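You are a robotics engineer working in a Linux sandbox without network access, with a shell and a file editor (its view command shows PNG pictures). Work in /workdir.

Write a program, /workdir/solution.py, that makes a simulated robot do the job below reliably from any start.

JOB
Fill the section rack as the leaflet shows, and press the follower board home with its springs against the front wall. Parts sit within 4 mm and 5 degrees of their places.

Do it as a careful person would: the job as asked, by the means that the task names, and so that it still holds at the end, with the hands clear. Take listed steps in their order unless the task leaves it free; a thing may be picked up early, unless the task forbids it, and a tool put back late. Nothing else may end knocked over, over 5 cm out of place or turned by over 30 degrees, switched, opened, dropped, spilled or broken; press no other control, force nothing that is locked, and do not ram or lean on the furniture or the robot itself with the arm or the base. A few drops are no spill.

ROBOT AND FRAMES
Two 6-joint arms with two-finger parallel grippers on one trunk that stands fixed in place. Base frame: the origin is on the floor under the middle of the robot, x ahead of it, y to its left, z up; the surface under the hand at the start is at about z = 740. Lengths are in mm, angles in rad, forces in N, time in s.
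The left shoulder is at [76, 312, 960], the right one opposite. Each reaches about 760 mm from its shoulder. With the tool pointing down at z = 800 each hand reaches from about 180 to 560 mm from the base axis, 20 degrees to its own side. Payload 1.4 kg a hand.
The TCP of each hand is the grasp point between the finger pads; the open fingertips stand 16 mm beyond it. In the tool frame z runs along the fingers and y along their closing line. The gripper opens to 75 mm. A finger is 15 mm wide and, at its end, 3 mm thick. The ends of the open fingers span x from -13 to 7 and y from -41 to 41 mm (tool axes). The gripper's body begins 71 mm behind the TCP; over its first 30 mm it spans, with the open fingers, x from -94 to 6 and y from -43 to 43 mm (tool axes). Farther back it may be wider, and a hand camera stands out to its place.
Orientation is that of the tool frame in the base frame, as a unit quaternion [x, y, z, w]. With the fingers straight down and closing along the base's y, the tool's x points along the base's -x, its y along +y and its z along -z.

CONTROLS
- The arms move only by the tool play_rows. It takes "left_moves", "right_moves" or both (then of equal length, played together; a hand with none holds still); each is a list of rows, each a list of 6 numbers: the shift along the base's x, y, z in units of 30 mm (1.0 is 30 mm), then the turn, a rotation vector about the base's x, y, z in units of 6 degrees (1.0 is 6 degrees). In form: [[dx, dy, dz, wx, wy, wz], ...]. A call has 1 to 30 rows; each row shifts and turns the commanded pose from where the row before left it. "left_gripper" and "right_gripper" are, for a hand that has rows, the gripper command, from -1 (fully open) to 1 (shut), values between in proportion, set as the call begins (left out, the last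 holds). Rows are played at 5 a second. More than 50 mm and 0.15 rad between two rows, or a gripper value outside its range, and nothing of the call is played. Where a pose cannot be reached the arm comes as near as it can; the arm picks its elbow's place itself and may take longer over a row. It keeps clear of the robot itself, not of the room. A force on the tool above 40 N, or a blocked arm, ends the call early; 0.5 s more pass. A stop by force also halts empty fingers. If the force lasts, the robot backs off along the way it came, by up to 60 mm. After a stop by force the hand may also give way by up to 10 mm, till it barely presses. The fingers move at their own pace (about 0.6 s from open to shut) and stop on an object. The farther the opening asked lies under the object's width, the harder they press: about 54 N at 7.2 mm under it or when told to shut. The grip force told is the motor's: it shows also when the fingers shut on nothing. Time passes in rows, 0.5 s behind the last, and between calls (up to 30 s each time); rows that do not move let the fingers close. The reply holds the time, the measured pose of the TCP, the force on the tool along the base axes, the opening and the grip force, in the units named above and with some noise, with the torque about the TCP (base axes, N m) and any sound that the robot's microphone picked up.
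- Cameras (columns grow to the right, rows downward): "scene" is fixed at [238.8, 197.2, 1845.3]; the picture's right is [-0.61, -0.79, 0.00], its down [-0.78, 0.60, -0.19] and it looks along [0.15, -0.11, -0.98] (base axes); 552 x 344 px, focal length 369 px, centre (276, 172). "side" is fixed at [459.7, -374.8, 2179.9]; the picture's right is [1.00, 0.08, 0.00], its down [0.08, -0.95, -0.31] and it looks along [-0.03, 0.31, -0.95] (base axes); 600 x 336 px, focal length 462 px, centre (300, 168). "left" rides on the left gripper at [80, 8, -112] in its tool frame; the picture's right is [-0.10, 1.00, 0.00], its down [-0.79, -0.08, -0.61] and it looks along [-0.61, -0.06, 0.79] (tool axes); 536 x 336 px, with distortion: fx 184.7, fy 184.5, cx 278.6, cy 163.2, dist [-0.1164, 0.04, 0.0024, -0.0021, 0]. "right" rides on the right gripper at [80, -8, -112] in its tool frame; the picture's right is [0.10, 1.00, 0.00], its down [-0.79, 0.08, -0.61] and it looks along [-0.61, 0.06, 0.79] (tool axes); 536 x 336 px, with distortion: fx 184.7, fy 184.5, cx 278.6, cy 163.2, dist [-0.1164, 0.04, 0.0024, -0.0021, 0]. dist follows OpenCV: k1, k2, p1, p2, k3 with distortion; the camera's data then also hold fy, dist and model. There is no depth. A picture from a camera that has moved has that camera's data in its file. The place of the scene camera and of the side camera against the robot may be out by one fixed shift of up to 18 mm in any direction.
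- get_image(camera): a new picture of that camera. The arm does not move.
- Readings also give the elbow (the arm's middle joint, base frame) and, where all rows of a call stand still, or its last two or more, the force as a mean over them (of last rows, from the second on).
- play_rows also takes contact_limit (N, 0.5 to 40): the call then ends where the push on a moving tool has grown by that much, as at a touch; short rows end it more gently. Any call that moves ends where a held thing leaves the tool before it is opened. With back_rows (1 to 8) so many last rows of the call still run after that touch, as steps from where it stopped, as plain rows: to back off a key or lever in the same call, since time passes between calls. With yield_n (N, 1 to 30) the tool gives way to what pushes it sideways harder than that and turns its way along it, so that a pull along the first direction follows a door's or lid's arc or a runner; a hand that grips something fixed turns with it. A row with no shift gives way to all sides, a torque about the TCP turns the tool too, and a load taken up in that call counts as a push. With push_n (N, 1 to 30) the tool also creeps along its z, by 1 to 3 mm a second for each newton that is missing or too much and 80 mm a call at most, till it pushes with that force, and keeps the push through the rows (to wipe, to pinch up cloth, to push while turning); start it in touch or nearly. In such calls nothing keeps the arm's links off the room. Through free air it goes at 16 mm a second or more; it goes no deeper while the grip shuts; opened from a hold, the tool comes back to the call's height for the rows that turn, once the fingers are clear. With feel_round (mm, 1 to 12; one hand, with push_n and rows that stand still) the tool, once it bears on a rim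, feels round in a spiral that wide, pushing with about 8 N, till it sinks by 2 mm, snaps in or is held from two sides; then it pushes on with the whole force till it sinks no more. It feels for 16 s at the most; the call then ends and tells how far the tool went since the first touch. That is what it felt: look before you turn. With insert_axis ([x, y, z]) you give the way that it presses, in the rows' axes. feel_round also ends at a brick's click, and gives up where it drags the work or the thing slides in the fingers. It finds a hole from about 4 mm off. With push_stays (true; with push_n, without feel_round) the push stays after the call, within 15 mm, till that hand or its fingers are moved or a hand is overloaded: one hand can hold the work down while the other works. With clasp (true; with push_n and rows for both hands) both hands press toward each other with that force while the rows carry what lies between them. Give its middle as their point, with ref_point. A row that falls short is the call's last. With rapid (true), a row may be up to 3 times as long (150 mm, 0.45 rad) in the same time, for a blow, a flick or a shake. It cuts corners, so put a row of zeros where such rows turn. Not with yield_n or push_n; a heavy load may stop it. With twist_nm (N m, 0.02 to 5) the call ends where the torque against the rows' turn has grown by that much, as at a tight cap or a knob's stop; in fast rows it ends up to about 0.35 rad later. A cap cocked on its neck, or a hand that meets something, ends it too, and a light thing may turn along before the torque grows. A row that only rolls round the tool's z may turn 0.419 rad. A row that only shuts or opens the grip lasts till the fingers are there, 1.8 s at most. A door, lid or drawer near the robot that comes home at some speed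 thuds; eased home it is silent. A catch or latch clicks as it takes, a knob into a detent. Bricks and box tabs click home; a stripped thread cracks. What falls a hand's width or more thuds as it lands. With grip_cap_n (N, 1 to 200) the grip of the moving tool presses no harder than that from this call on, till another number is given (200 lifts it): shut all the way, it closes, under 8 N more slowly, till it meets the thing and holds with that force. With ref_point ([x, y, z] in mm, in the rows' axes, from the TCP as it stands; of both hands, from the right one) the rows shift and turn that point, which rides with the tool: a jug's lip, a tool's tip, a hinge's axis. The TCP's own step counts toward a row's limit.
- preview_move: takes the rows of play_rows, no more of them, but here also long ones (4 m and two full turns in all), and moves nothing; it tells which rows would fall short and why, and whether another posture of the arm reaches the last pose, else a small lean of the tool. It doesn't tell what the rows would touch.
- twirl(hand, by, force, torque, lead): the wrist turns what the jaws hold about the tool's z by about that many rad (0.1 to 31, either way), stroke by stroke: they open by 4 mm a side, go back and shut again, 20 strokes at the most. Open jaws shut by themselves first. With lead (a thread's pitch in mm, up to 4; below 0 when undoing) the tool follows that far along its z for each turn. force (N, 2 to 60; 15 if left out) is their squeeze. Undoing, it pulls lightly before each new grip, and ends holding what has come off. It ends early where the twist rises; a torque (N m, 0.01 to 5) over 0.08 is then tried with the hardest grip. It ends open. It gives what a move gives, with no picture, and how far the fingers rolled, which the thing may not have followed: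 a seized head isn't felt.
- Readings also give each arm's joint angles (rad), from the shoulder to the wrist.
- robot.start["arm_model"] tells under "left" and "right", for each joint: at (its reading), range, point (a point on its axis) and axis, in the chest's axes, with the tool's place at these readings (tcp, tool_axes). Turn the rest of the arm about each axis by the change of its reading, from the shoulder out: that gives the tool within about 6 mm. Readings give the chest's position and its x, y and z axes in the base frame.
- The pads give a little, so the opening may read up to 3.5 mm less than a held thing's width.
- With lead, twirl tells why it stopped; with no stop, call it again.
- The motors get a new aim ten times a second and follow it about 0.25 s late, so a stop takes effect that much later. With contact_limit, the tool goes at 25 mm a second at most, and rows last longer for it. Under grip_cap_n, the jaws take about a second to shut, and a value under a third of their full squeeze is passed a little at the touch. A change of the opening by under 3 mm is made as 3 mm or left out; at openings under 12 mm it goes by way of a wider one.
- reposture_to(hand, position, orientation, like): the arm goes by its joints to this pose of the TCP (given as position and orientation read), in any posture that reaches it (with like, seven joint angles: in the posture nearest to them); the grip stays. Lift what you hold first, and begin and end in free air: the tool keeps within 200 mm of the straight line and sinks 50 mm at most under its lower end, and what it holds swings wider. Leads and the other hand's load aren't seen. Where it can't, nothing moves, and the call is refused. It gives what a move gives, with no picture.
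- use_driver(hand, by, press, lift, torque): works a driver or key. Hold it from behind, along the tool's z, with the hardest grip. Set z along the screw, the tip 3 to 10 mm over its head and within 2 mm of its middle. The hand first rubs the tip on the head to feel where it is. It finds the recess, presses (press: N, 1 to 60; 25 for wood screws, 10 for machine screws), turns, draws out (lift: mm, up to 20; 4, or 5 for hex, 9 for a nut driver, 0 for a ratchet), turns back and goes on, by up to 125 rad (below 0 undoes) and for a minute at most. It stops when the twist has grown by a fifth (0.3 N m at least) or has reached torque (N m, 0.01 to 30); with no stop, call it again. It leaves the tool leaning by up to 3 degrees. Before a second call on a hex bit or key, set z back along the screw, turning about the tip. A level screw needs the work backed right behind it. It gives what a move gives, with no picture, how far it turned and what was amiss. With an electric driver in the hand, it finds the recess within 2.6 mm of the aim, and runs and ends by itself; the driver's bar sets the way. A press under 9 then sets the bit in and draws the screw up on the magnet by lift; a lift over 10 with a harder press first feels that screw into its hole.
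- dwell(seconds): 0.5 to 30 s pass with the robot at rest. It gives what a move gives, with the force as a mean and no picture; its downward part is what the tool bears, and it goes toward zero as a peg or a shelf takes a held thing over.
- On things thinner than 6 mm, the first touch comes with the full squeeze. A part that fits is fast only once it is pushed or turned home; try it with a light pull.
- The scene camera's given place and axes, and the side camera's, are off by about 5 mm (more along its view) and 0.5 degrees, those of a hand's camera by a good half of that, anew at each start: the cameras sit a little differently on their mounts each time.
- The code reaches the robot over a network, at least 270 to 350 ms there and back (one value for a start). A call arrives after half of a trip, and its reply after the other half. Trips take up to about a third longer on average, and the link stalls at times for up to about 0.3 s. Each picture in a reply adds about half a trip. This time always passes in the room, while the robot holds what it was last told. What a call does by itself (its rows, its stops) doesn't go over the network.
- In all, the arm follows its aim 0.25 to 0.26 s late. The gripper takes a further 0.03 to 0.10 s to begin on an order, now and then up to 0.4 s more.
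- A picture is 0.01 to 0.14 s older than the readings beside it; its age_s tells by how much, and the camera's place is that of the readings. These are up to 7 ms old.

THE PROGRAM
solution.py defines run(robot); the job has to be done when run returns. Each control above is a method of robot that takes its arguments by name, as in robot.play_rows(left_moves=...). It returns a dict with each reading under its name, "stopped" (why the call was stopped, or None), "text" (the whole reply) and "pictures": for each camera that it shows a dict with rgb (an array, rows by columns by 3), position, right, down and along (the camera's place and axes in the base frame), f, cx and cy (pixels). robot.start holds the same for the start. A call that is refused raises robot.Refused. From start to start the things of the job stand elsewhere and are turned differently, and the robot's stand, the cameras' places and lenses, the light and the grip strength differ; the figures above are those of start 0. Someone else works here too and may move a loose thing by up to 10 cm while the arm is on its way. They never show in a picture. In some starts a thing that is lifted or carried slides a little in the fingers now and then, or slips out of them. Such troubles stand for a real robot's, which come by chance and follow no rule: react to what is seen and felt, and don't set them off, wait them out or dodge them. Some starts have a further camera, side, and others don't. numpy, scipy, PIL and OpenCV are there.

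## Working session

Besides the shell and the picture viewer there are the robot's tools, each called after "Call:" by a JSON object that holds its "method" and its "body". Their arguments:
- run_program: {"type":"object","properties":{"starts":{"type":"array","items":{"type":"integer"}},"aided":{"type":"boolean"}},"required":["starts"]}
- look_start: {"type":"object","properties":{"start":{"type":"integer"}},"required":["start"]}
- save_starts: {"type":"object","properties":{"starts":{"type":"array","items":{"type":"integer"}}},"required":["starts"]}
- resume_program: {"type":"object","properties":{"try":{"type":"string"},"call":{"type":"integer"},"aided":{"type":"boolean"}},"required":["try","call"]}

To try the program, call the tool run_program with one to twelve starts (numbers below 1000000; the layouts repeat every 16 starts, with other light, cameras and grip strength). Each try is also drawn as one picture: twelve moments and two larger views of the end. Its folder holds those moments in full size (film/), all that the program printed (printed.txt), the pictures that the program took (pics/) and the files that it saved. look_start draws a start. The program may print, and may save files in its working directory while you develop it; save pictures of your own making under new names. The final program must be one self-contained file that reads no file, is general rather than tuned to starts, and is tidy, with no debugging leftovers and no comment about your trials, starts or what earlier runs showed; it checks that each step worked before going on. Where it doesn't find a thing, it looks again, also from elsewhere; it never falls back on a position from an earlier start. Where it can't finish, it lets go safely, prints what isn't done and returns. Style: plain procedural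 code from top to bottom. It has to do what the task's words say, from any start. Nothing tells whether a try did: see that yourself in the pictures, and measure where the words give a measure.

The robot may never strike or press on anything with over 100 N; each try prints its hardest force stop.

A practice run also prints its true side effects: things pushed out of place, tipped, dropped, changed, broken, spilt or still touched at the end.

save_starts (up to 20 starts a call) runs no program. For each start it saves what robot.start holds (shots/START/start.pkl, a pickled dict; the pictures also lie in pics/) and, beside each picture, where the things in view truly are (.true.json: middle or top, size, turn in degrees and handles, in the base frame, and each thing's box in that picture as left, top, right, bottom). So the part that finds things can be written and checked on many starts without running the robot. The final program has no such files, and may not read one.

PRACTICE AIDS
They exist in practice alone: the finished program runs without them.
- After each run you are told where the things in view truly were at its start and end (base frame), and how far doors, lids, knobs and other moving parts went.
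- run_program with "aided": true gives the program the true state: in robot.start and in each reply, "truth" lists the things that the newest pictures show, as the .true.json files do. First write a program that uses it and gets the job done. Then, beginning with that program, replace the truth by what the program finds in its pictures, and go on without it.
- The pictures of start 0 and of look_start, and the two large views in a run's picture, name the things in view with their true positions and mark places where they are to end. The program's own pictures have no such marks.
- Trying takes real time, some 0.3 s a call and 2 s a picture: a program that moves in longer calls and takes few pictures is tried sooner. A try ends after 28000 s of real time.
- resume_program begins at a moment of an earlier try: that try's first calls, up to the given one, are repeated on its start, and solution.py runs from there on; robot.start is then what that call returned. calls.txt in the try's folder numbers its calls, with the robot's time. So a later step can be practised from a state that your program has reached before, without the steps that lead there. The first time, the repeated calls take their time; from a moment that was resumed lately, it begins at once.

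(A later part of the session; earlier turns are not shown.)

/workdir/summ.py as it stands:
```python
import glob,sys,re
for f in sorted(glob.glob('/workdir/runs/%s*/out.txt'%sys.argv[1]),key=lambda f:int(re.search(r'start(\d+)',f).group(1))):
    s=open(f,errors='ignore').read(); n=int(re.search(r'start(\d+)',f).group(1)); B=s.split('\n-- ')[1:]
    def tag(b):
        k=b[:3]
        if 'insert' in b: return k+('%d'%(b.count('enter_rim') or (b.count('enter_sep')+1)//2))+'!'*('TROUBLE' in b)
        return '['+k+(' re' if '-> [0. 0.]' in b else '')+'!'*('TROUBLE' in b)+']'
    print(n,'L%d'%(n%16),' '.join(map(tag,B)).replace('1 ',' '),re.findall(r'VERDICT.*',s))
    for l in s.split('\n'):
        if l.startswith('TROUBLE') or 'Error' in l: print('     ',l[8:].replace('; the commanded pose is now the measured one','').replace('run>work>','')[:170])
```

```bash
cd /workdir && cat src/70_insert.py src/80_job.py src/dbg.py
```

```text
# ---------------------------------------------------------------- putting parts into the rack

def tool_for(W, thing, M):
    """The tool's pose that has its held thing at M in the rack's frame."""
    return rack_of(W)['pose'] @ M @ inverse(thing['pose'])


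def in_rack(W, thing):
    return inverse(rack_of(W)['pose']) @ pose_of(W, thing)


def foot_heights(W, thing):
    return apply(in_rack(W, thing), foot_points(thing['kind']))[:, 2]


def lead(W, thing, *poses, step=2.5):
    """Lead a held thing through poses in the rack's frame."""
    go_through(W, thing['hand'], [tool_for(W, thing, M) for M in poses], step)


def line_up(W, thing, M, above, within):
    """Look and correct until the shoulder alone can bring the held thing down to M."""
    hand = thing['hand']
    for _ in range(3):
        q = joints_for(hand, W['cal'][hand], tool_for(W, thing, M))
        goal = true_tool(hand, W['cal'][hand], nodded(W, hand, q, -above))
        need(slack(q) > 0, f"the {thing['kind']} cannot be brought to its place as it is held")
        error = error_to(W, hand, goal, marks_of(thing))
        settle(W, hand, goal, within, marks_of(thing))
        if error < 5:
            break
        look(W, HANDS, rack_of(W), thing)


def dip(W, thing, height):
    """Sink the held thing's lowest corner to a height in the rack. One joint alone keeps its line best."""
    hand, way = thing['hand'], foot_heights(W, thing).min() - height
    follow(W, hand, [nodded(W, hand, W['joints'][hand], way * k / 4) for k in range(1, 5)])


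def seen_heights(W, thing):
    look(W, HANDS, rack_of(W), thing)
    return foot_heights(W, thing)


def enter_separator(W, thing, place, stray):
    """One corner goes into its slot first, then the other. Returns whether both are in."""
    s, rim = low_end(rack_of(W)['pose'], thing['hand'], place), RACK_HEIGHT
    line_up(W, thing, posed('separator', place, -0.9 * s, stray, rim - 0.5, 0, 4 * s), 4.5, 0.8)
    dip(W, thing, rim - 10)
    if seen_heights(W, thing).min() > rim - 2.5:
        return False
    line_up(W, thing, posed('separator', place, 0.1 * s, stray, rim - 10.4, 0, 2.5 * s), 4.5, 0.8)
    dip(W, thing, rim - 20)
    return seen_heights(W, thing).max() < rim - 2.5


def enter_rim(W, thing, place, y):
    """One end goes in first and feels for the side wall, then the other end follows. Returns whether both are in."""
    kind, s, rim = thing['kind'], low_end(rack_of(W)['pose'], thing['hand'], place), RACK_HEIGHT
    line_up(W, thing, posed(kind, place, -3 * s, y, rim, 0, TIP[kind] * s), 5, 1.3)
    dip(W, thing, rim - 6)
    lead(W, thing, posed(kind, place, 2 * s, y, rim - 7, 0, TIP[kind] * s), posed(kind, place, 1.5 * s, y, rim - 10))
    return seen_heights(W, thing).max() < rim - 4


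def enter_section(W, thing, place, stray):
    """Below the rim, the front edge drops behind its separator and pushes it on. Returns whether it is in its cell."""
    s, top, front = np.sign(place[0, 3]), SEPARATOR_TOP, place[1, 3] < SLOTS[2]
    if not enter_rim(W, thing, place, (-5 if front else -1.5) + stray):
        return False
    if front:
        steps = [(-5, top - 8), (1.5, top - 16)]
    else:
        steps = [(2.5 + stray, top + 2, 7), (2.5 + stray, top - 9, 7), (-2, top - 10, 7), (-2, top - 13, 3), (-1, top - 17)]
    lead(W, thing, *[posed('section', place, s, *step) for step in steps])
    return seen_heights(W, thing).max() < top - 5


def enter_follower(W, thing, place, stray):
    return enter_rim(W, thing, place, stray - 3)


PLAY = {'separator': spread_of(0.5, 0.4, 4, 0.2, 0.7, 0.1), 'section': spread_of(1.5, 1, 4, 0.7, 0.5, 0.5),
        'follower': spread_of(0.8, 1, 4, 0.7, 0.7, 0.3)}
ENTER = {'separator': enter_separator, 'section': enter_section, 'follower': enter_follower}


def release(W, thing):
    """Lower a part that is in its cell as far as the fingers have room, and let it go."""
    hand, kind, place = thing['hand'], thing['kind'], thing['place']
    heights = {opening: release_height(W, thing, place, inverse(thing['pose']), opening) or 30
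               for opening in thing['width'] + np.array([4, 7, 10])}
    opening = min(heights, key=lambda opening: heights[opening] - 0.6 * opening)
    height, first = heights[opening], min(92, foot_heights(W, thing).min() - 5)
    # a section is kept against its side wall, to leave room for its neighbour
    x = 1.5 * np.sign(place[0, 3])
    lead(W, thing, posed(kind, place, x, 0, first), posed(kind, place, x, 0, height + 8), step=8)
    lead(W, thing, posed(kind, place, x, 0, height - 4 * (height == place[2, 3])))
    let_go(W, hand, opening, rack_of(W)['pose'] @ place, PLAY[kind])
    # rising in the plane of the fingers, they don't hook the part
    M = tool_of(W, hand)
    go_through(W, hand, [shift(*way * ([0, 0, 1] - M[2, 1] * M[:3, 1])) @ M for way in (15, 45)], 4)


def insert(W, thing, place):
    """Bring the held part into its cell of the rack and let it go."""
    hand, kind = thing['hand'], thing['kind']
    above = tool_for(W, thing, arrival(rack_of(W)['pose'], hand, kind, place))
    travel(W, hand, above)
    watch(W, other(hand), list(between(above, tool_for(W, thing, place), 40)) + [above])
    look(W, HANDS, rack_of(W), thing, thorough=True)
    for stray in (0, 0, -0.7, 0.7, -1.2, 1.2):
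        if ENTER[kind](W, thing, place, stray):
            thing['place'] = place
            release(W, thing)
            return
        lead(W, thing, shift(z=RACK_HEIGHT + 6 - foot_heights(W, thing).min()) @ in_rack(W, thing), step=5)
    raise Trouble(f'the {kind} does not go in')


def offset_of(W, thing):
    """The way from a part's place to its middle, along the rack's axes."""
    middle = [(0, 0, HEIGHT[thing['kind']] / 2)]
    return (apply(in_rack(W, thing), middle) - apply(thing['place'], middle))[0]


def is_seated(W, thing):
    """Whether a part is near enough to its place in the directions in which it is free."""
    x, y, z = offset_of(W, thing)
    return max(-x * np.sign(thing['place'][0, 3]), -y, z - 0.5) < 3.3 and max(abs(x), y, -z) < 5


def press(W, thing, beyond):
    """Press on the middle of a board's top edge with the shut fingers, aiming so far beyond its seat."""
    rack, top = rack_of(W)['pose'], HEIGHT[thing['kind']]
    pushes = np.array([pinch(0, 0, top, heading, lean) @ shift(x=-2) for heading in (0, 180) for lean in range(-25, 26, 5)])
    down = shift(z=thing['place'][2, 3] - in_rack(W, thing)[2, 3] - beyond)
    costs = {hand: 10 * (1 + pushes[:, 2, 2]) + picking(W, hand, thing['pose'] @ pushes) for hand in HANDS}
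    hand = min(HANDS, key=lambda hand: costs[hand].min() + np.linalg.norm(tool_of(W, hand)[:3, 3] - rack[:3, 3]) / 50)
    at = thing['pose'] @ pushes[costs[hand].argmin()]
    watch(W, other(hand), [tool_of(W, hand), shift(z=40) @ at, at])
    travel(W, hand, shift(z=25) @ at)
    set_grip(W, hand, 0)
    look(W, HANDS, rack_of(W), thing)
    at = thing['pose'] @ pushes[costs[hand].argmin()]
    settle(W, hand, shift(z=6) @ at, 1.2)
    go_through(W, hand, [at, down @ at], 3)
    go_through(W, hand, [shift(z=45) @ at], 6)
    unsettle(W, [thing], thing['pose'], spread_of(1, 1, 6, 0.5, 1, 0.3))


def newest_row(W):
    """The parts of the last step that has been begun; the follower counts with the row that it presses on."""
    rows = [[t for t in placed(W) if t['place'][1, 3] == places[0][1, 3]] for _, places in STEPS]
    return rows[-2] + rows[-1] if rows[-1] else [row for row in rows if row][-1]


def seat_parts(W):
    """See that the newest parts stand at their places, and put them right where they don't. The follower is pressed home."""
    parts = newest_row(W)
    for attempt in range(4):
        look(W, HANDS, rack_of(W), *parts)
        part = next((t for t in parts if not is_seated(W, t) or (t['kind'] == 'follower' and not attempt)), None)
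        if part is None:
            return
        need(attempt < 3, f"a {part['kind']} does not sit at its place")
        if part['kind'] == 'follower':
            press(W, part, (10, 25, 45)[attempt])
        else:
            way = best_regrasp(W, part)
            need(way, f"a {part['kind']} is off its place and cannot be taken again")
            make_room(W, way, part['pose'])
            grab(W, way)
            lift(W, way)
            release(W, part)


# ---------------------------------------------------------------- the job

# The left camera's places and what it looks at; the right one's are their mirror images.
LOOKOUTS = (((220, 380, 1100), (420, 400, 800)), ((170, 300, 1090), (290, 150, 790)), ((230, 200, 1110), (430, 20, 830)),
            ((330, 280, 1060), (450, 20, 830)), ((330, 480, 1060), (460, 280, 800)), ((230, 520, 1070), (430, 500, 800)),
            ((340, 170, 1050), (560, 220, 800)), ((300, 240, 1060), (450, 430, 790)), ((210, 150, 1070), (310, 330, 790)))


def survey(W, stray):
    """Views of the whole table by the free hands, from places that stray from the lookouts by up to so much."""
    views = []
    for hand in free_hands(W):
        set_grip(W, hand, 75)
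        for lookout in LOOKOUTS:
            eye, target = (np.array(lookout) + W['random'].uniform(-stray, stray, (2, 3)) * [1, 1, 0]) * [1, SIDE[hand], 1]
            if is_in_reach(W, hand, aim(W, hand, eye, target)):
                travel(W, hand, aim(W, hand, eye, target), CEILING + 32)
                views.append(snap(W, hand))
        park(W, hand)
    return views


def note_table(W):
    """The stands stay where the boards were found, and the table reaches at least as far as things stand on it."""
    W['stands'] = [('stand', t['pose']) for t in loose(W) if t['kind'] != 'section']
    feet = np.concatenate([apply(M, foot_points(kind))[:, :2] for kind, M in solids_but(W, None) + W['stands']])
    W['table'] = feet.min(0), np.minimum(feet.max(0), (rack_of(W)['pose'][0, 3] + 90, np.inf))


def take_stock(W):
    """Find the rack and, if both hands are free, the loose parts."""
    views = []
    for stray in (0, 30, 45):
        views += survey(W, stray)
        found = find_rack_again(W, views) if W['things'] else find_rack(W, views)
        if found and (len(free_hands(W)) < 2 or find_parts(W, views)):
            break
    need(found, 'the rack is not to be found')
    if 'table' not in W:
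        note_table(W)


def bring_rack_near(W):
    """Drag the rack to where the arms are sure of its far places; sections in its way are moved aside first."""
    for _ in range(6):
        way = best_rack_move(W)
        if way is None:
            return
        swept, blockers = in_the_way(W, way['goal'])
        if blockers:
            aside = best_move(W, blockers, swept)
            need(aside, 'there is no room to bring the rack nearer')
            move(W, aside)
        else:
            drag(W, way)


def fetch(W, kind, places):
    """Pick up a part for one of the places. Where none can be held well for them, one is first stood elsewhere."""
    rack = rack_of(W)['pose']
    for thing in filter(None, [held_by(W, hand) for hand in HANDS]):
        return thing, min(spins(kind, places), key=lambda M: placing(W, rack, thing['hand'], kind, M, inverse(thing['pose'])))
    if kind == 'section' and not loose(W, kind):
        way = best_righting(W)
        need(way, 'a section is missing or cannot be stood up')
        move(W, way)
    things = loose(W, kind)
    need(things, f'a {kind} is missing')
    least, hand, grasp = easiest_hold(W, rack, kind, places)
    way = best_way_in(W, things, places)
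    for _ in range(3 * (kind != 'separator')):
        if way and way['cost'] < least + 5:
            break
        aside = best_move(W, things, [], (hand, grasp))
        if not aside and not way:
            aside = best_move(W, things, [], (other(hand), grasp))
        if aside:
            move(W, aside)
            way = best_way_in(W, things, places)
    need(way, f'no {kind} can be brought to its place')
    make_room(W, way, rack @ arrival(rack, way['hand'], kind, way['goal']))
    grab(W, way)
    lift(W, way)
    return way['thing'], way['goal']


def fill_rack(W):
    if placed(W) and len(free_hands(W)) == 2:
        for hand in HANDS:
            watch(W, hand, [tool_of(W, other(hand))])
        seat_parts(W)
    for kind, places in STEPS:
        while open_places(W, places):
            insert(W, *fetch(W, kind, open_places(W, places)))
            seat_parts(W)


def clear_hands(W):
    """Let go of all but a part that is still safely carried, and draw the hands back."""
    for hand in HANDS:
        thing = held_by(W, hand)
        if thing and thing['place'] is not None:
            let_go(W, hand, thing['width'] + 5, rack_of(W)['pose'] @ thing['place'], PLAY[thing['kind']])
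        elif thing and not is_gripping(W, hand, thing['width']):
            forget(W, [thing])
        elif not thing and W['reading'][hand + '_grasp_force'] > 5:
            set_grip(W, hand, W['opening'][hand] + 8)
        M = tool_of(W, hand)
        if hand in free_hands(W) and M[2, 3] < CEILING + 20 and is_in_reach(W, hand, M @ shift(z=-40)):
            back_off(W, hand)
    for hand in sorted(HANDS, key=lambda hand: -SIDE[hand] * tool_of(W, hand)[1, 3]):
        park(W, hand)


def put_back(W, kinds):
    for thing in [t for t in W['things'] if t['hand'] and t['kind'] in kinds]:
        set_down(W, thing, thing['home'])


def work(W):
    """Returns whether the job is done. It is given up when several fresh looks in a row bring it no further."""
    progress = []
    while progress.count(len(placed(W))) < 4:
        progress.append(len(placed(W)))
        try:
            clear_hands(W)
            take_stock(W)
            put_back(W, ['section'])
            bring_rack_near(W)
            fill_rack(W)
            return True
        except (Trouble, W['robot'].Refused) as trouble:
            print(f'Taking a fresh look, since {trouble}.')
    return False


def run(robot):
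    W = new_world(robot)
    done = work(W)
    for _ in range(3):
        try:
            clear_hands(W)
            put_back(W, COUNT)
            clear_hands(W)
            break
        except (Trouble, robot.Refused) as trouble:
            print(f'The hands are not clear yet, since {trouble}.')
    if not done:
        missing = [kind for kind, places in STEPS for _ in open_places(W, places)]
        print('Not done:', f"still to go in: {', '.join(missing)}." if missing else 'the follower is not pressed home.')

# ---- development helpers
import pickle, copy, time, builtins, os, traceback
np.set_printoptions(suppress=True, linewidth=200, precision=2)
LOG = []
KINDS = {'section rack': 'rack', 'comb section': 'section', 'separator': 'separator', 'sprung follower board': 'follower'}
OFFLINE = os.environ.get('OFFLINE') == '1'
if not OFFLINE:
    OUT = open('out.txt', 'w', buffering=1)
    def say(*a, **k): builtins.print(*a, file=OUT, **k)
    def print(*a, **k): say('PRINT', *a); builtins.print(*a, **k)
else:
    say = builtins.print
def freeze(W):
    return copy.deepcopy({k: v for k, v in W.items() if k not in ('robot', 'reading', 'views')})
def save_log():
    pickle.dump(LOG, open('log.pkl', 'wb'))
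def truth_things(truth):
    out = []
    for t in truth:
        if t['name'] in KINDS and abs(t['centre'][1]) < 650:
            M = shift(t['centre'][0], t['centre'][1], t['foot_top_z'][0]) @ turn(z=t['yaw'])
            if KINDS[t['name']] == 'follower': M = M @ shift(y=5.6)
            out.append((KINDS[t['name']], M))
    return out
def overlay(W, view, k=2):
    im = np.clip(view['rgb'][..., ::-1] * (220 / np.percentile(view['rgb'], 97)), 0, 255).astype(np.uint8)
    im = cv2.resize(im, None, fx=k, fy=k, interpolation=cv2.INTER_CUBIC)
    if not W['things']: return im
    uv, n, style, J, owner, edge = edge_points(W, view, W['things'], np.zeros(len(W['cov'])))
    for u, o in zip((uv + .5) * k - .5, owner):
        cv2.circle(im, (int(round(u[0])), int(round(u[1]))), 1, (0, 0, 255) if W['things'][o]['hand'] else (0, 200, 0), -1)
    return im
def show(M):
    return '%s %s' % (np.round(M[:3, 3], 1), np.round(Rotation.from_matrix(M[:3, :3]).as_euler('ZYX', degrees=True), 1))
def showv(M):
    v = untwist(M); return '%s %s' % (np.round(v[:3], 1), np.round(np.degrees(v[3:]), 1))
def showcal(W, h):
    c = W['cal'][h]; return '%s dq %s sag %s base %s mount %s %s' % (h[0], np.degrees(c[OFFSET]).round(1), np.degrees(c[SAG]).round(1), c[BASE].round(1), c[MOUNT][:3].round(1), np.degrees(c[MOUNT][3:]).round(1))
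def centre_of(W, t): return apply(pose_of(W, t), [[0, 0, HEIGHT[t['kind']] / 2]])[0]
def truth_rel(W, t):
    T = W.get('truth')
    try:
        r = [x for x in T if x['name'] == 'section rack'][0]
        c = centre_of(W, t); x = min((x for x in T if KINDS.get(x['name']) == t['kind']), key=lambda x: np.linalg.norm(np.subtract(x['centre'], c)))
    except Exception: return ''
    R = shift(*r['centre'][:2], TABLE) @ turn(z=r['yaw'])
    return 'T %s tilt %s foot %.0f R %.0f %.0f %.0f' % (apply(inverse(R), [x['centre']])[0].round(1), x['tilt'], x['foot_top_z'][0] - TABLE, *r['centre'][:2], r['yaw'])
def est_rel(W, t):
    M = in_rack(W, t); z = foot_heights(W, t)
    N = M @ turn(z=180 * (M[0, 0] < 0))
    return 'c %s z %.1f..%.1f rot %s' % (apply(M, [[0, 0, HEIGHT[t['kind']] / 2]])[0].round(1), z.min(), z.max(), np.degrees(untwist(N)[3:]).round(1))
def save_state(W, name):
    pickle.dump(freeze(W), open(name + '.pkl', 'wb')); say('STATE', name, 't', W['reading']['t'], 'calls', CALLS[0])
def load_state(robot, f):
    W = pickle.load(open(f, 'rb')); W['robot'] = Counted(robot); read(W, robot.start); return W
CALLS = [0]; NPIC = [0]; VIEWS = []; NSTATE = [0]
class Counted:
    def __init__(s, r): s.r = r; s.start = r.start; s.Refused = r.Refused
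    def __getattr__(s, n):
        f = getattr(s.r, n)
        def g(*a, **k):
            CALLS[0] += 1
            r = f(*a, **k)
            if n == 'get_image': s.truth = r.get('truth') or []
            else:
                L = [l for l in r.get('text', '').split('\n') if l and not l.startswith(('t:', 'left_', 'right_', 'chest', 'truth', 'truly'))]
                if r.get('stopped') or any('reach' in l or 'ound' in l or 'heard' in l for l in L): say('  !!', n, r.get('stopped'), [l[:300] for l in L], [np.degrees(np.delete(r[h + '_joint angles'], 2)).round() for h in HANDS if h + '_moves' in k])
            return r
        return g
def wrap(name):
    def deco(f):
        inner = globals()[name]
        globals()[name] = lambda *a, **k: f(inner, *a, **k)
    return deco
def caller(): return [f.name for f in traceback.extract_stack() if f.name not in ('<lambda>', '_', 'caller', 'seen_heights')][-1]
def verdict(robot):
    T = []
    for c in ('scene', 'left', 'right'): T += [t for t in robot.get_image(camera=c).get('truth') or [] if t not in T]
    r = [x for x in T if x['name'] == 'section rack']
    if not r: return
    R = inverse(shift(*r[0]['centre'][:2], TABLE) @ turn(z=r[0]['yaw'])); worst = []
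    for kind, places in STEPS:
        for M in places:
            want = apply(M, [(0, -4.5 * (kind == 'follower'), HEIGHT[kind] / 2)])[0]
            c = [(np.linalg.norm(apply(R, [x['centre']])[0] - want), min(x['tilt'], 180 - x['tilt']), abs((x['yaw'] - r[0]['yaw'] + 90) % 180 - 90)) for x in T if KINDS.get(x['name']) == kind]
            worst.append(min(c) if c else (999, 0, 0))
    say('VERDICT', np.max(worst, 0).round(1), [round(w[0]) for w in worst])
if not OFFLINE:
    @wrap('new_world')
    def _(f, robot):
        W = f(robot); W['robot'] = Counted(robot); return W
    @wrap('snap')
    def _(f, W, hand):
        v = f(W, hand); VIEWS.append(v)
        W['truth'] = (W.get('truth', []) if len(VIEWS) > 1 else []) + W['robot'].truth
        return v
    @wrap('look')
    def _(f, W, hands, *wanted, **kw):
        VIEWS.clear(); before = freeze(W); NPIC[0] += 1; who = caller()
        try: f(W, hands, *wanted, **kw)
        finally:
            LOG.append(dict(kind='look', n=NPIC[0], before=before, wanted=[W['things'].index(t) for t in wanted], views=[{k: x for k, x in v.items() if k not in ('image', 'slopes')} for v in VIEWS], truth=W.get('truth')))
            pickle.dump(LOG.pop(), open('look_%03d.pkl' % NPIC[0], 'wb'))
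            cv2.imwrite('ov_%03d.jpg' % NPIC[0], np.vstack([overlay(W, v) for v in VIEWS]))
            t = wanted[-1]
            say('  %3d %-9s %s' % (NPIC[0], who[:9], '/'.join('%d' % (100 * t['seen'][1]) + '(%d)' % t['seen'][0] * (t['seen'][0] < 30) for t in wanted)), est_rel(W, t) if t['kind'] != 'rack' else show(t['pose']), truth_rel(W, t))
    @wrap('take_stock')
    def _(f, W):
        VIEWS.clear(); before = freeze(W); NSTATE[0] += 1
        try: f(W)
        finally:
            pickle.dump((before, [{k: x for k, x in v.items() if k not in ('image', 'slopes')} for v in VIEWS], W.get('truth')), open('stock_%d.pkl' % NSTATE[0], 'wb'))
            say('stock', len(VIEWS), 'views', ' '.join('%s(%.0f,%.0f,%.0f)' % (t['kind'][:3], *t['pose'][:2, 3], yaw_of(t['pose'])) for t in W['things'] if t['place'] is None))
            for h in HANDS: say('  ', showcal(W, h))
        save_state(W, 's%d' % NSTATE[0])
    @wrap('grab')
    def _(f, W, way):
        t = way['thing']
        say('--', t['kind'], W['things'].index(t), 'at', t['pose'][:2, 3].round(), way['hand'], 'cost %.1f' % way['cost'], 'G', show(way['grasp']), '->', way.get('goal', np.eye(4))[:2, 3].round(), round(yaw_of(way.get('goal', np.eye(4)))), 't', W['reading']['t'])
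        try: f(W, way)
        finally: say('      grip', W['opening'][way['hand']])
    @wrap('clear_hands')
    def _(f, W):
        NSTATE[0] += 1; save_state(W, 's%d' % NSTATE[0]); return f(W)
    @wrap('fetch')
    def _(f, W, *a):
        NSTATE[0] += 1; save_state(W, 's%d' % NSTATE[0]); return f(W, *a)
    @wrap('let_go')
    def _(f, W, hand, *a):
        say('      let go', est_rel(W, held_by(W, hand)), 'open %.0f' % a[0]); f(W, hand, *a)
    @wrap('line_up')
    def _(f, W, t, M, *a):
        f(W, t, M, *a); say('      lined    ', est_rel(W, t), 'q3 %.0f' % np.degrees(W['joints'][t['hand']][2]))
    @wrap('need')
    def _(f, c, why):
        if not c: say('TROUBLE', why, 'in', '>'.join(x.name for x in traceback.extract_stack() if x.name not in ('<lambda>', '_') and x.name in globals()))
        f(c, why)
    @wrap('run')
    def _(f, robot):
        try: f(robot)
        except Exception: say(traceback.format_exc()[-900:]); builtins.print('CRASH')
        verdict(robot)
```

```bash
cd /workdir && python3 summ.py 041; cut -c1-230 runs/041_start122/out.txt | head -150
```

```text
112 L0 [sec] [rac] sep1! sep sep sec sec0! sec2 sec sec sec6 sec2 sec [sec] sec [lyi] sec [fol!] ['VERDICT [226.8  87.   77. ] [1, 0, 1, 1, 0, 2, 1, 1, 1, 1, 0, 227]']
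      the rack is not where it should be in fill_rack>insert>look
      the left arm stopped short: stopped in row 16 (left hand): the held thing left the tool in fill_rack>insert>travel>follow>play
      the follower is not where it should be in fill_rack>fetch>move>set_down>look
      a follower is missing in fill_rack>fetch
      a follower is missing in fill_rack>fetch
      a follower is missing in fill_rack>fetch
      a follower is missing in fill_rack>fetch
113 L1 [sec!] [rac!] [rac] sep2! sep2 sep3 sec sec sec sec sec sec sec sec fol1 ['VERDICT [1.8 0.  0. ] [1, 1, 1, 1, 1, 1, 1, 1, 1, 1, 2, 1]']
      the right arm stopped short: stopped in row 24 (right hand): the held thing left the tool in bring_rack_near>move>set_down>travel>follow>play
      the rack is not where it should be in bring_rack_near>drag>grab>look
      the left hand does not come to its goal in fill_rack>insert>enter_separator>line_up>settle
114 L2 [rac] sep sep sep6 sec4 sec sec2 sec2 sec3 sec sec sec fol1 ['VERDICT [1.5 0.  1. ] [0, 0, 0, 1, 0, 1, 1, 2, 1, 1, 1, 1]']
115 L3 [rac] sep sep sep sec sec sec sec3 sec sec sec [sec re] sec fol1 ['VERDICT [1. 0. 1.] [1, 1, 0, 0, 1, 0, 0, 0, 1, 0, 1, 1]']
116 L4 [rac] sep sep sep sec sec1! sec sec sec sec2 sec6 sec3 sec sec fol1 ['VERDICT [1.6 0.  1. ] [1, 1, 0, 1, 2, 1, 0, 1, 1, 0, 0, 1]']
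      the left hand does not come to its goal in fill_rack>insert>enter_section>enter_rim>line_up>settle
118 L6 sep sep4 sep sec sec sec sec4 sec sec2 sec sec fol1 ['VERDICT [1.7 0.  1. ] [1, 1, 1, 1, 0, 1, 1, 1, 1, 2, 1, 2]']
119 L7 [rac] sep sep sep2 sec sec sec sec4 sec3 sec sec sec fol1 ['VERDICT [2.2 0.  1. ] [2, 1, 2, 1, 2, 1, 2, 1, 1, 1, 1, 1]']
120 L8 [rac] sep4 sep2 sep sec sec sec2 sec [sec!] sec2 sec0! sec6! [sec!] [sec] sec2 [lyi] sec [lyi] sec6 [sec re] [sec re] sec fol1 ['VERDICT [1.7 0.  1. ] [1, 1, 1, 2, 1, 2, 1, 1, 2, 1, 2, 1]']
      the left arm stopped short: stopped in row 6 (left hand): the held thing left the tool in fill_rack>fetch>lift>go_through>follow>play
      the left arm stopped short: stopped in row 6 (left hand): the held thing left the tool in fill_rack>insert>travel>follow>play
      the left arm stopped short: stopped in row 8 (left hand): the held thing left the tool in put_back>set_down>settle>go_through>follow>play
      the left hand does not come to its goal in fill_rack>fetch>move>set_down>settle
121 L9 [rac] sep sep sep sec sec sec sec sec2 sec2 sec [sec re] sec1! sec fol1 ['VERDICT [2. 0. 1.] [1, 1, 1, 1, 1, 2, 1, 1, 1, 1, 1, 2]']
      the right hand does not come to its goal in fill_rack>insert>enter_section>enter_rim>line_up>settle
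122 L10 [rac] [rac] sep sep3 sep16! ['VERDICT [378.1   0.   87. ] [1, 0, 51, 163, 167, 173, 173, 176, 187, 188, 194, 378]']
      the separator is not where it should be in fill_rack>insert>enter_separator>seen_heights>look
      the separator is not where it should be in run>put_back>set_down>look
      the left hand does not come to its goal in run>put_back>set_down>settle
      the left arm stopped short: stopped in row 13 (left hand): the force on the tool passed its limit at 46 N (the readings are from after the stop) in run>put_back>set_down>
123 L11 [sec] [rac] sep sep4! ['VERDICT [385.2   0.   87. ] [1, 51, 102, 158, 214, 143, 187, 130, 164, 136, 116, 385]']
      the left hand does not come to its goal in fill_rack>insert>enter_separator>line_up>settle
      the left hand does not come to its goal in fill_rack>insert>enter_separator>line_up>settle
      the left hand does not come to its goal in fill_rack>insert>enter_separator>line_up>settle
      the left hand does not come to its goal in fill_rack>insert>enter_separator>line_up>settle
      the left hand does not come to its goal in fill_rack>insert>enter_separator>line_up>settle
      the left hand does not come to its goal in run>put_back>set_down>settle
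      the left hand does not come to its goal in run>put_back>set_down>settle
      the left hand does not come to its goal in run>put_back>set_down>settle
124 L12 [sec] [rac] sep sep sep sec4 sec sec sec sec sec sec [sec] sec fol1 ['VERDICT [1.5 0.  0. ] [1, 0, 1, 1, 1, 0, 1, 1, 1, 1, 1, 1]']
STATE s1 t 0.0 calls 0
stock 18 views rac(439,-26,-85) sec(401,-256,81) sec(391,215,87) sec(491,-232,94) sec(472,211,94) sec(310,-272,86) sec(307,223,90) sec(561,189,90) sec(566,-246,87) fol(474,-361,-180) sep(468,358,0) sep(470,390,0) sep(472,324,0)
   l dq [0.4 0.8 0.3 0.3 1.6 1.5] sag [ 0.6 -0.1  0. ] base [-0.9 -2.1  3.4 -0.  -0.  -0. ] mount [-2.7  0.8 -3.2] [ 0.3 -0.2  0. ]
   r dq [ 0.6  0.2  0.2 -0.4  1.5 -2.3] sag [ 0.7 -0.2 -0. ] base [-1.9  2.1 -1.2  0.  -0.   0. ] mount [ 1.6  3.3 -0.9] [ 0.2  0.2 -0. ]
STATE s2 t 103.3 calls 42
-- rack 0 at [439. -26.] left cost 6.4 G [   0.  -119.5  114. ] [180.   0. 180.] -> [399.  -6.] -85 t 139.3
    1 grab      83 [439.1 -26.1 740. ] [-85.5  -0.   -0. ] T [ 0.  0. 58.] tilt 0 foot 0 R 441 -26 -86
      grip 11.8
    2 drag      79 [408.9 -13.7 740. ] [-86.5  -0.   -0. ] T [ 0.  0. 58.] tilt 0 foot 0 R 411 -13 -87
-- rack 0 at [409. -14.] left cost 5.8 G [   0.  -119.5  114. ] [180.   0. 180.] -> [389. -14.] -87 t 173.6
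    3 grab      81 [409.1 -13.8 740. ] [-86.7  -0.   -0. ] T [ 0.  0. 58.] tilt 0 foot 0 R 411 -13 -87
      grip 12.0
    4 drag      80 [398.1 -14.4 740. ] [-86.8  -0.   -0. ] T [ 0.  0. 58.] tilt 0 foot 0 R 401 -14 -87
STATE s3 t 197.6 calls 71
-- separator 10 at [468. 358.] left cost 1.6 G [-23.   0.  83.] [180.  30. 180.] -> [ 0. 62.] 0 t 197.6
    5 grab      73 c [-367.2   90.7   52. ] z 7.9..8.1 rot [-1.6 -1.5 86.9] T [-365.6   93.3   52. ] tilt 1 foot 8 R 401 -14 -87
      grip 1.0
    6 lift      91 c [-367.5   91.2   78. ] z 32.5..35.7 rot [-0.9 -2.1 86.9] T [-366.6   93.3   79. ] tilt 2 foot 34 R 401 -14 -87
    7 insert    86/67 c [ -3.1  59.5 181.7] z 130.6..145.0 rot [-0.3 -3.6 -0.3] T [ -2.9  59.2 182. ] tilt 3 foot 132 R 401 -14 -87
    8 line_up   88/80 c [ -1.6  62.8 173. ] z 121.2..137.0 rot [ 0.8 -4.   0.1] T [ -1.7  62.2 173. ] tilt 4 foot 122 R 401 -14 -87
      lined     c [ -1.7  63.3 172.2] z 120.3..136.3 rot [ 0.7 -4.1  0. ] q3 65
    9 enter_sep 85/74 c [ -2.   62.4 160.4] z 109.5..123.5 rot [-0.4 -3.6  0.1] T [ -1.7  62.2 160. ] tilt 3 foot 111 R 401 -14 -87
      lined     c [ -2.1  63.  159.8] z 109.9..121.7 rot [ 0. -3.  0.] q3 65
   10 enter_sep 86/75 c [ -2.   63.1 145.2] z 98.2..104.2 rot [-1.2 -1.5  0.2] T [ -1.7  63.2 145. ] tilt 2 foot 98 R 401 -14 -87
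      let go c [ 0.1 63.2 60.7] z 16.4..17.0 rot [ 0.1 -0.2  0. ] open 12
   11 seat_part 85/81 c [-0.  62.4 62. ] z 17.8..18.2 rot [-0.1 -0.1 -0.1] T [ 0.3 63.1 60. ] tilt 0 foot 16 R 401 -14 -87
STATE s4 t 300.6 calls 121
-- separator 11 at [470. 390.] left cost 0.5 G [-24.    0.   82.6] [180.  15. 180.] -> [ 0. 11.] 0 t 306.9
   12 grab      74 c [-395.3   94.3   51.8] z 7.7..8.1 rot [-3.  -2.9 86.7] T [-398.6   95.    52. ] tilt 1 foot 8 R 401 -14 -87
      grip 1.0
   13 lift      92 c [-402.1   94.6   79.2] z 34.0..36.6 rot [-1.7 -2.6 86.8] T [-401.6   95.1   80. ] tilt 3 foot 35 R 401 -14 -87
   14 insert    86/78 c [ -2.6   8.1 184.6] z 132.2..149.4 rot [-2.1 -4.3 -0.5] T [ -2.5   9.1 183. ] tilt 4 foot 131 R 401 -14 -87
   15 line_up   85/75 c [ -2.6  11.1 171.6] z 119.5..135.8 rot [ 0.2 -4.1  0.1] T [ -3.4  12.2 169. ] tilt 4 foot 118 R 401 -14 -87
      lined     c [ -1.7  11.7 171.7] z 119.4..136.3 rot [ 0.4 -4.3 -0.1] q3 68
   16 enter_sep 86/67 c [ -1.7  12.1 167.8] z 117.6..130.1 rot [ 0.1 -3.2  0. ] T [ -2.3  13.1 167. ] tilt 4 foot 116 R 401 -14 -87
      lined     c [ -1.4  11.8 172.5] z 120.6..136.7 rot [-0.6 -4.1 -0.2] q3 67
   17 enter_sep 85/63 c [ -1.   11.8 168.4] z 117.0..132.0 rot [-0.8 -3.8 -0.2] T [ -2.3  13.1 168. ] tilt 4 foot 116 R 401 -14 -87
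      lined     c [ -1.9  12.3 172.2] z 120.8..135.9 rot [-0.8 -3.8 -0.1] q3 66
   18 enter_sep 86/61 c [ -1.9  11.5 167.2] z 120.8..125.7 rot [-1.5 -1.2 -0.1] T [ -3.3  13.2 167. ] tilt 4 foot 116 R 401 -14 -87
   19 line_up   88/63 c [ -2.   13.5 173.7] z 119.3..140.5 rot [ 0.5 -5.4 -0. ] T [ -3.2  15.2 172. ] tilt 7 foot 116 R 401 -14 -87
      lined     c [ -1.4  12.1 172.3] z 119.3..137.5 rot [ 0.9 -4.6 -0. ] q3 72
   20 enter_sep 87/67 c [  0.9  12.7 166.2] z 117.4..127.1 rot [ 0.3 -2.5 -0.1] T [ -0.3  14.  165. ] tilt 3 foot 116 R 401 -14 -87
      lined     c [ -0.9  10.6 171.7] z 119.4..136.2 rot [-1.5 -4.2 -0.1] q3 70
   21 enter_sep 86/68 c [ -1.6  10.5 149.3] z 101.6..109.2 rot [-3.4 -1.9 -0.1] T [ -2.4  12.1 148. ] tilt 3 foot 98 R 401 -14 -87
   22 line_up   88/75 c [ -0.8   9.1 160.1] z 108.2..124.1 rot [ 0.4 -4.   0.4] T [ -1.5  10.1 157. ] tilt 5 foot 106 R 401 -14 -87
      lined     c [ -1.8   8.1 158.5] z 109.3..119.7 rot [ 1.2 -2.6 -0.1] q3 76
   23 enter_sep 86/78 c [ -0.2   7.9 140.4] z 91.4..101.4 rot [-0.1 -2.5 -0.3] T [ -1.5   9.1 137. ] tilt 3 foot 90 R 401 -14 -87
      let go c [ 1.3 10.2 64. ] z 19.8..20.2 rot [-0.4 -0.1  0.1] open 12
   24 seat_part 85/84 c [-0.1 11.3 61.2] z 17.0..17.4 rot [-0.1 -0.1 -0.1] T [ 0.6 11.  60. ] tilt 0 foot 16 R 401 -14 -87
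STATE s5 t 517.4 calls 237
-- separator 12 at [472. 324.] left cost 0.2 G [ 0.7  0.  82.6] [180.  10. 180.] -> [  0. -40.] 0 t 524.4
   25 grab      82 c [-330.5   93.2   51.6] z 7.6..7.7 rot [-1.2 -1.2 87.1] T [-330.7   91.4   52. ] tilt 1 foot 8 R 401 -14 -87
      grip 1.0
   26 lift      90 c [-330.8   93.1   76.7] z 32.1..33.3 rot [-0.9 -1.3 86.6] T [-330.7   91.4   77. ] tilt 2 foot 32 R 401 -14 -87
   27 insert    87/72 c [ -7.1 -42.3 184.6] z 135.7..145.6 rot [-1.9 -2.4 -1.8] T [ -8.2 -41.6 180. ] tilt 3 foot 129 R 401 -14 -87
   28 line_up   87/64 c [ -3.7 -37.9 171.1] z 115.9..138.9 rot [ 1.  -5.8  0.1] T [ -5.9 -36.7 168. ] tilt 5 foot 116 R 401 -14 -87
      lined     c [ -3.4 -40.  170.2] z 118.3..134.3 rot [ 0.2 -4.   0.1] q3 69
   29 enter_sep 87/70 c [ -3.3 -41.2 166.1] z 116.0..128.3 rot [-0.5 -3.1  0.1] T [ -4.1 -40.8 164. ] tilt 3 foot 116 R 401 -14 -87
      lined     c [ -2.1 -40.1 171.6] z 119.3..136.2 rot [ 0.6 -4.3  0.1] q3 70
   30 enter_sep 87/70 c [ -1.8 -40.4 166.5] z 113.0..132.2 rot [ 0.2 -4.9  0.2] T [ -4.1 -39.8 165. ] tilt 3 foot 116 R 401 -14 -87
   31 line_up   86/69 c [ -0.2 -40.3 161.5] z 112.4..122.8 rot [ 0.4 -2.6 -0.3] T [ -2.1 -39.9 160. ] tilt 2 foot 116 R 401 -14 -87
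      lined     c [ -0.1 -39.  161. ] z 111.1..122.9 rot [-0.5 -3.  -0.1] q3 67
   32 enter_sep 85/76 c [  0.4 -38.8 161.3] z 112.9..121.9 rot [-0.7 -2.3  0.1] T [ -2.  -37.9 160. ] tilt 1 foot 116 R 401 -14 -87
   33 line_up   87/72 c [ -1.8 -40.4 170.7] z 119.4..134.3 rot [ 0.  -3.8  0.1] T [ -4.1 -39.8 169. ] tilt 3 foot 122 R 401 -14 -87
      lined     c [ -0.6 -39.8 173.2] z 119.3..139.5 rot [ 0.7 -5.1 -0. ] q3 71
   34 enter_sep 85/71 c [ -3.9 -40.7 161.2] z 112.8..121.7 rot [-0.6 -2.3  0. ] T [ -5.1 -39.8 159. ] tilt 2 foot 115 R 401 -14 -87
      lined     c [ -2.2 -40.5 159.5] z 110.7..120.4 rot [-0.7 -2.5  0. ] q3 71
   35 enter_sep 84/68 c [ -0.6 -41.1 148.3] z 94.6..114.4 rot [-1.9  5.  -0.1] T [ -2.1 -39.9 146. ] tilt 7 foot 88 R 401 -14 -87
   36 line_up   86/75 c [ -2.6 -38.  170.8] z 119.1..134.8 rot [ 0.3 -4.   0.1] T [ -3.9 -36.8 168. ] tilt 4 foot 121 R 401 -14 -87
      lined     c [ -1.3 -39.3 171.1] z 118.8..135.6 rot [ 0.1 -4.3 -0.1] q3 82
   37 enter_sep 86/66 c [ -2.3 -39.4 164.6] z 114.0..127.3 rot [-0.5 -3.4  0. ] T [ -4.  -37.8 162. ] tilt 3 foot 116 R 401 -14 -87
      lined     c [ -0.9 -39.9 171.5] z 119.3..136.0 rot [-1.2 -4.2 -0.1] q3 81
   38 enter_sep 84/66 c [ -0.9 -40.3 163. ] z 114.7..123.4 rot [-2.  -2.2  0.1] T [ -3.  -38.9 162. ] tilt 1 foot 116 R 401 -14 -87
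   39 line_up   86/70 c [ -1.8 -37.6 172.1] z 119.3..137.2 rot [-1.2 -4.5 -0.1] T [ -3.9 -35.8 170. ] tilt 3 foot 121 R 401 -14 -87
      lined     c [ -1.5 -38.4 172.1] z 120.4..136.0 rot [-0.7 -3.9 -0.3] q3 82
   40 enter_sep 86/64 c [ -1.  -38.9 164.3] z 114.3..126.5 rot [-1.6 -3.1 -0.3] T [ -4.  -37.8 162. ] tilt 2 foot 116 R 401 -14 -87
PRINT Taking a fresh look, since the separator does not go in.
STATE s6 t 833.0 calls 409
stock 9 views rac(399,-14,-87) sec(400,-256,81) sec(389,216,87) sec(491,-231,94) sec(471,211,94) sec(309,-272,86) sec(306,223,90) sec(560,189,90) sec(567,-245,87) fol(474,-361,-180) sep(30,-3,-180)
   l dq [0.1 0.9 0.1 0.4 1.6 1.1] sag [ 0.5 -0.2  0.5] base [-2.8 -2.9  0.9  0.  -0.  -0. ] mount [-3.4  2.2 -3.9] [ 0.3 -0.  -0.2]
   r dq [ 0.7  0.2  0.2 -0.4  1.5 -2.3] sag [0.6 0.  0.1] base [-2.4  2.  -0.7  0.  -0.   0. ] mount [ 1.7  2.9 -0.4] [ 0.3  0.2 -0. ]
STATE s7 t 892.7 calls 431
STATE s8 t 892.7 calls 431
   41 insert    85/70 c [ -3.3 -40.8 178.2] z 125.3..143.5 rot [-0.4 -4.6 -0.6] T [ -6.  -38.7 175. ] tilt 3 foot 128 R 401 -14 -87
      lined     c [ -1.6 -39.3 172. ] z 119.6..136.7 rot [-0.7 -4.3  0.1] q3 82
   42 enter_sep 85/70 c [ -3.  -40.  163.1] z 116.4..121.8 rot [-1.6 -1.4  0.1] T [ -5.  -38.8 161. ] tilt 1 foot 116 R 401 -14 -87
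   43 line_up   84/70 c [ -1.2 -38.4 171.9] z 118.7..137.5 rot [-1.5 -4.8 -0.1] T [ -3.9 -36.8 170. ] tilt 3 foot 120 R 401 -14 -87
      lined     c [ -1.8 -39.4 171.7] z 119.5..136.1 rot [-1.3 -4.2 -0. ] q3 83
   44 enter_sep 85/70 c [ -2.8 -39.4 165.2] z 114.6..127.9 rot [-1.8 -3.4  0.2] T [ -5.  -37.8 164. ] tilt 2 foot 116 R 401 -14 -87
      lined     c [ -1.1 -40.  172.2] z 120.3..136.4 rot [-0.9 -4.1 -0.1] q3 83
   45 enter_sep 86/72 c [ -1.8 -41.1 165.4] z 115.1..128.0 rot [-1.6 -3.3 -0.1] T [ -4.  -38.8 163. ] tilt 2 foot 116 R 401 -14 -87
      lined     c [ -1.6 -38.6 171.8] z 119.3..136.6 rot [-1.  -4.4  0.1] q3 83
   46 enter_sep 85/67 c [ -1.9 -39.4 166.2] z 114.6..130.2 rot [-1.6 -3.9  0. ] T [ -4.  -37.8 164. ] tilt 2 foot 116 R 401 -14 -87
      lined     c [ -1.9 -40.4 171.7] z 119.5..136.2 rot [-1.4 -4.2 -0.1] q3 83
   47 enter_sep 87/73 c [ -2.7 -40.5 165.7] z 115.5..128.1 rot [-1.9 -3.2  0.1] T [ -5.  -38.8 163. ] tilt 2 foot 116 R 401 -14 -87
   48 line_up   87/71 c [ -1.1 -39.2 171. ] z 117.8..136.6 rot [ 0.2 -4.8 -0.4] T [ -4.  -37.8 169. ] tilt 4 foot 120 R 401 -14 -87
      lined     c [ -1.9 -38.6 171.2] z 118.1..136.5 rot [ 0.3 -4.7  0. ] q3 85
   49 enter_sep 87/71 c [ -2.2 -39.1 165.9] z 114.4..129.6 rot [-0.1 -3.9 -0.1] T [ -5.  -37.8 164. ] tilt 3 foot 116 R 401 -14 -87
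PRINT Taking a fresh look, since the separator does not go in.
STATE s9 t 1036.9 calls 510
stock 9 views rac(398,-14,-87) sec(400,-256,81) sec(389,216,87) sec(491,-231,94) sec(471,211,94) sec(309,-272,86) sec(306,223,90) sec(560,189,91) sec(567,-245,87) fol(474,-361,-180) sep(33,-3,180)
   l dq [0.1 0.9 0.1 0.4 1.6 1.1] sag [ 0.5 -0.1  0.5] base [-2.8 -3.   0.7  0.  -0.  -0. ] mount [-3.4  2.2 -3.9] [ 0.2 -0.  -0.2]
   r dq [ 0.7  0.3  0.1 -0.5  1.5 -2.3] sag [0.6 0.  0.1] base [-2.4  1.9 -0.6  0.  -0.   0. ] mount [ 1.7  2.8 -0.4] [ 0.3  0.2 -0. ]
STATE s10 t 1096.3 calls 532
STATE s11 t 1096.3 calls 532
   50 insert    84/66 c [ -1.3 -40.5 184.1] z 135.5..144.7 rot [ 0.1 -2.3 -0.8] T [ -2.  -38.9 181. ] tilt 4 foot 132 R 401 -14 -87
   51 line_up   86/67 c [ -1.8 -39.1 172. ] z 114.4..142.1 rot [ 0.6 -7.   0.3] T [ -4.  -37.8 169. ] tilt 6 foot 116 R 401 -14 -87
      lined     c [ -2.2 -40.5 172.4] z 119.2..138.0 rot [ 1.1 -4.8  0. ] q3 87
   52 enter_sep 86/73 c [ -1.8 -41.2 165.4] z 114.7..128.4 rot [ 0.5 -3.5 -0. ] T [ -4.1 -39.8 163. ] tilt 4 foot 116 R 401 -14 -87
      lined     c [ -1.6 -39.5 172.5] z 120.0..137.2 rot [-0.1 -4.4 -0.2] q3 85
   53 enter_sep 86/69 c [ -2.5 -39.8 165.9] z 114.9..129.1 rot [-0.6 -3.6 -0.1] T [ -5.  -38.8 164. ] tilt 3 foot 116 R 401 -14 -87
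      lined     c [ -1.5 -40.2 172.4] z 120.2..136.7 rot [-1.  -4.2 -0.2] q3 84
   54 enter_sep 87/73 c [ -2.6 -40.7 165.2] z 115.2..127.4 rot [-1.6 -3.1 -0.1] T [ -5.  -38.8 163. ] tilt 2 foot 116 R 401 -14 -87
   55 line_up   85/69 c [ -0.7 -39.8 171.3] z 118.5..136.4 rot [-1.1 -4.5 -0.4] T [ -3.  -38.9 169. ] tilt 3 foot 120 R 401 -14 -87
      lined     c [ -1.5 -39.  171.4] z 119.3..135.8 rot [-0.7 -4.2 -0.1] q3 84
   56 enter_sep 85/69 c [ -2.6 -39.4 164.7] z 114.7..126.8 rot [-1.4 -3.1  0.2] T [ -5.  -37.8 163. ] tilt 2 foot 116 R 401 -14 -87
      lined     c [ -1.7 -40.6 172.3] z 120.0..136.8 rot [-0.8 -4.2 -0. ] q3 85
   57 enter_sep 86/68 c [ -2.5 -41.  165.9] z 114.9..129.1 rot [-1.4 -3.6  0. ] T [ -5.1 -39.8 164. ] tilt 3 foot 116 R 401 -14 -87
      lined     c [ -1.8 -38.  171.8] z 119.8..136.0 rot [-1.2 -4.1 -0.1] q3 84
   58 enter_sep 86/69 c [ -2.1 -38.6 165.2] z 114.8..127.8 rot [-1.8 -3.3 -0.2] T [ -4.  -37.8 163. ] tilt 2 foot 116 R 401 -14 -87
PRINT Taking a fresh look, since the separator does not go in.
STATE s12 t 1233.2 calls 607
stock 9 views rac(398,-14,-87) sec(400,-256,81) sec(389,216,87) sec(491,-231,94) sec(471,211,94) sec(309,-272,86) sec(306,223,90) sec(560,189,91) sec(567,-245,87) fol(475,-361,-180) sep(33,-4,-180)
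   l dq [0.1 0.9 0.  0.4 1.6 1.1] sag [ 0.5 -0.1  0.5] base [-2.8 -3.1  0.5  0.  -0.  -0. ] mount [-3.4  2.3 -4.1] [ 0.2 -0.  -0.2]
   r dq [ 0.7  0.3  0.1 -0.5  1.5 -2.3] sag [0.6 0.  0.1] base [-2.3  1.7 -0.4  0.  -0.   0. ] mount [ 1.7  2.6 -0.3] [ 0.3  0.2 -0. ]
STATE s13 t 1293.7 calls 630
STATE s14 t 1293.7 calls 630
   59 insert    85/72 c [ -0.4 -42.1 188.3] z 136.4..152.4 rot [-1.2 -4.1 -0.4] T [ -3.1 -39.9 182. ] tilt 4 foot 132 R 401 -14 -87
   60 line_up   88/64 c [ -4.  -41.8 171.6] z 120.6..134.8 rot [ 0.3 -3.6 -0. ] T [ -8.  -38.6 166. ] tilt 5 foot 116 R 401 -14 -87
      lined     c [ -1.1 -40.3 172.5] z 120.2..137.1 rot [ 0.4 -4.3 -0.1] q3 90
   61 enter_sep 86/66 c [  2.6 -38.6 164.6] z 114.2..127.0 rot [ 0.3 -3.2 -0. ] T [ -1.9 -36.9 160. ] tilt 4 foot 116 R 401 -14 -87
      lined     c [ -1.4 -39.4 171.3] z 119.0..135.8 rot [-1.  -4.2 -0.1] q3 89
   62 enter_sep 86/67 c [ -2.5 -39.3 162.7] z 116.0..121.5 rot [-1.6 -1.4  0. ] T [ -6.9 -36.7 159. ] tilt 2 foot 114 R 401 -14 -87
   63 line_up   87/68 c [ -1.3 -40.4 170. ] z 116.9..135.5 rot [ 0.5 -4.7 -0.1] T [ -6.  -37.7 167. ] tilt 4 foot 118 R 401 -14 -87
      lined     c [ -2.2 -40.9 171.5] z 118.3..137.0 rot [ 0.5 -4.7 -0. ] q3 93
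   64 enter_sep 87/58 c [ -2.9 -40.6 164.5] z 117.4..123.6 rot [-0.2 -1.6  0.1] T [ -7.  -38.7 162. ] tilt 3 foot 116 R 401 -14 -87
   65 line_up   87/67 c [ -3.9 -38.7 173.8] z 117.4..142.7 rot [-0.4 -6.4 -0. ] T [ -5.9 -36.7 169. ] tilt 5 foot 118 R 401 -14 -87
      lined     c [ -1.8 -39.8 171.6] z 118.2..137.2 rot [ 1.2 -4.8 -0.1] q3 93
   66 enter_sep 87/67 c [ -1.8 -39.9 166.1] z 114.8..129.6 rot [ 0.5 -3.7 -0. ] T [ -4.  -37.8 162. ] tilt 4 foot 116 R 401 -14 -87
      lined     c [ -1.7 -40.7 171.1] z 118.5..136.1 rot [-0.6 -4.5 -0. ] q3 92
   67 enter_sep 86/69 c [ -1.6 -40.7 165.7] z 114.9..128.7 rot [-1.1 -3.5  0. ] T [ -4.  -38.8 162. ] tilt 3 foot 116 R 401 -14 -87
      lined     c [ -1.4 -38.4 171.7] z 119.2..136.5 rot [-0.5 -4.4  0. ] q3 92
   68 enter_sep 85/58 c [ -1.2 -38.9 164.5] z 118.4..122.7 rot [-1.3 -1.1  0. ] T [ -3.9 -36.8 161. ] tilt 3 foot 116 R 401 -14 -87
PRINT Taking a fresh look, since the separator does not go in.
STATE s15 t 1448.1 calls 710
stock 9 views rac(398,-14,-87) sec(400,-256,81) sec(389,216,87) sec(491,-231,94) sec(471,211,94) sec(309,-272,86) sec(306,223,90) sec(560,189,91) sec(567,-245,87) fol(475,-361,-180) sep(40,-5,-180)
   l dq [0.1 0.9 0.  0.4 1.6 1.1] sag [ 0.5 -0.   0.5] base [-2.8 -3.1  0.3  0.  -0.  -0. ] mount [-3.4  2.4 -4.1] [ 0.2 -0.  -0.2]
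   r dq [ 0.7  0.3  0.1 -0.5  1.5 -2.3] sag [0.6 0.  0.1] base [-2.4  1.7 -0.3  0.  -0.   0. ] mount [ 1.7  2.6 -0.3] [ 0.3  0.2 -0. ]
STATE s16 t 1508.9 calls 733
STATE s17 t 1508.9 calls 733
```

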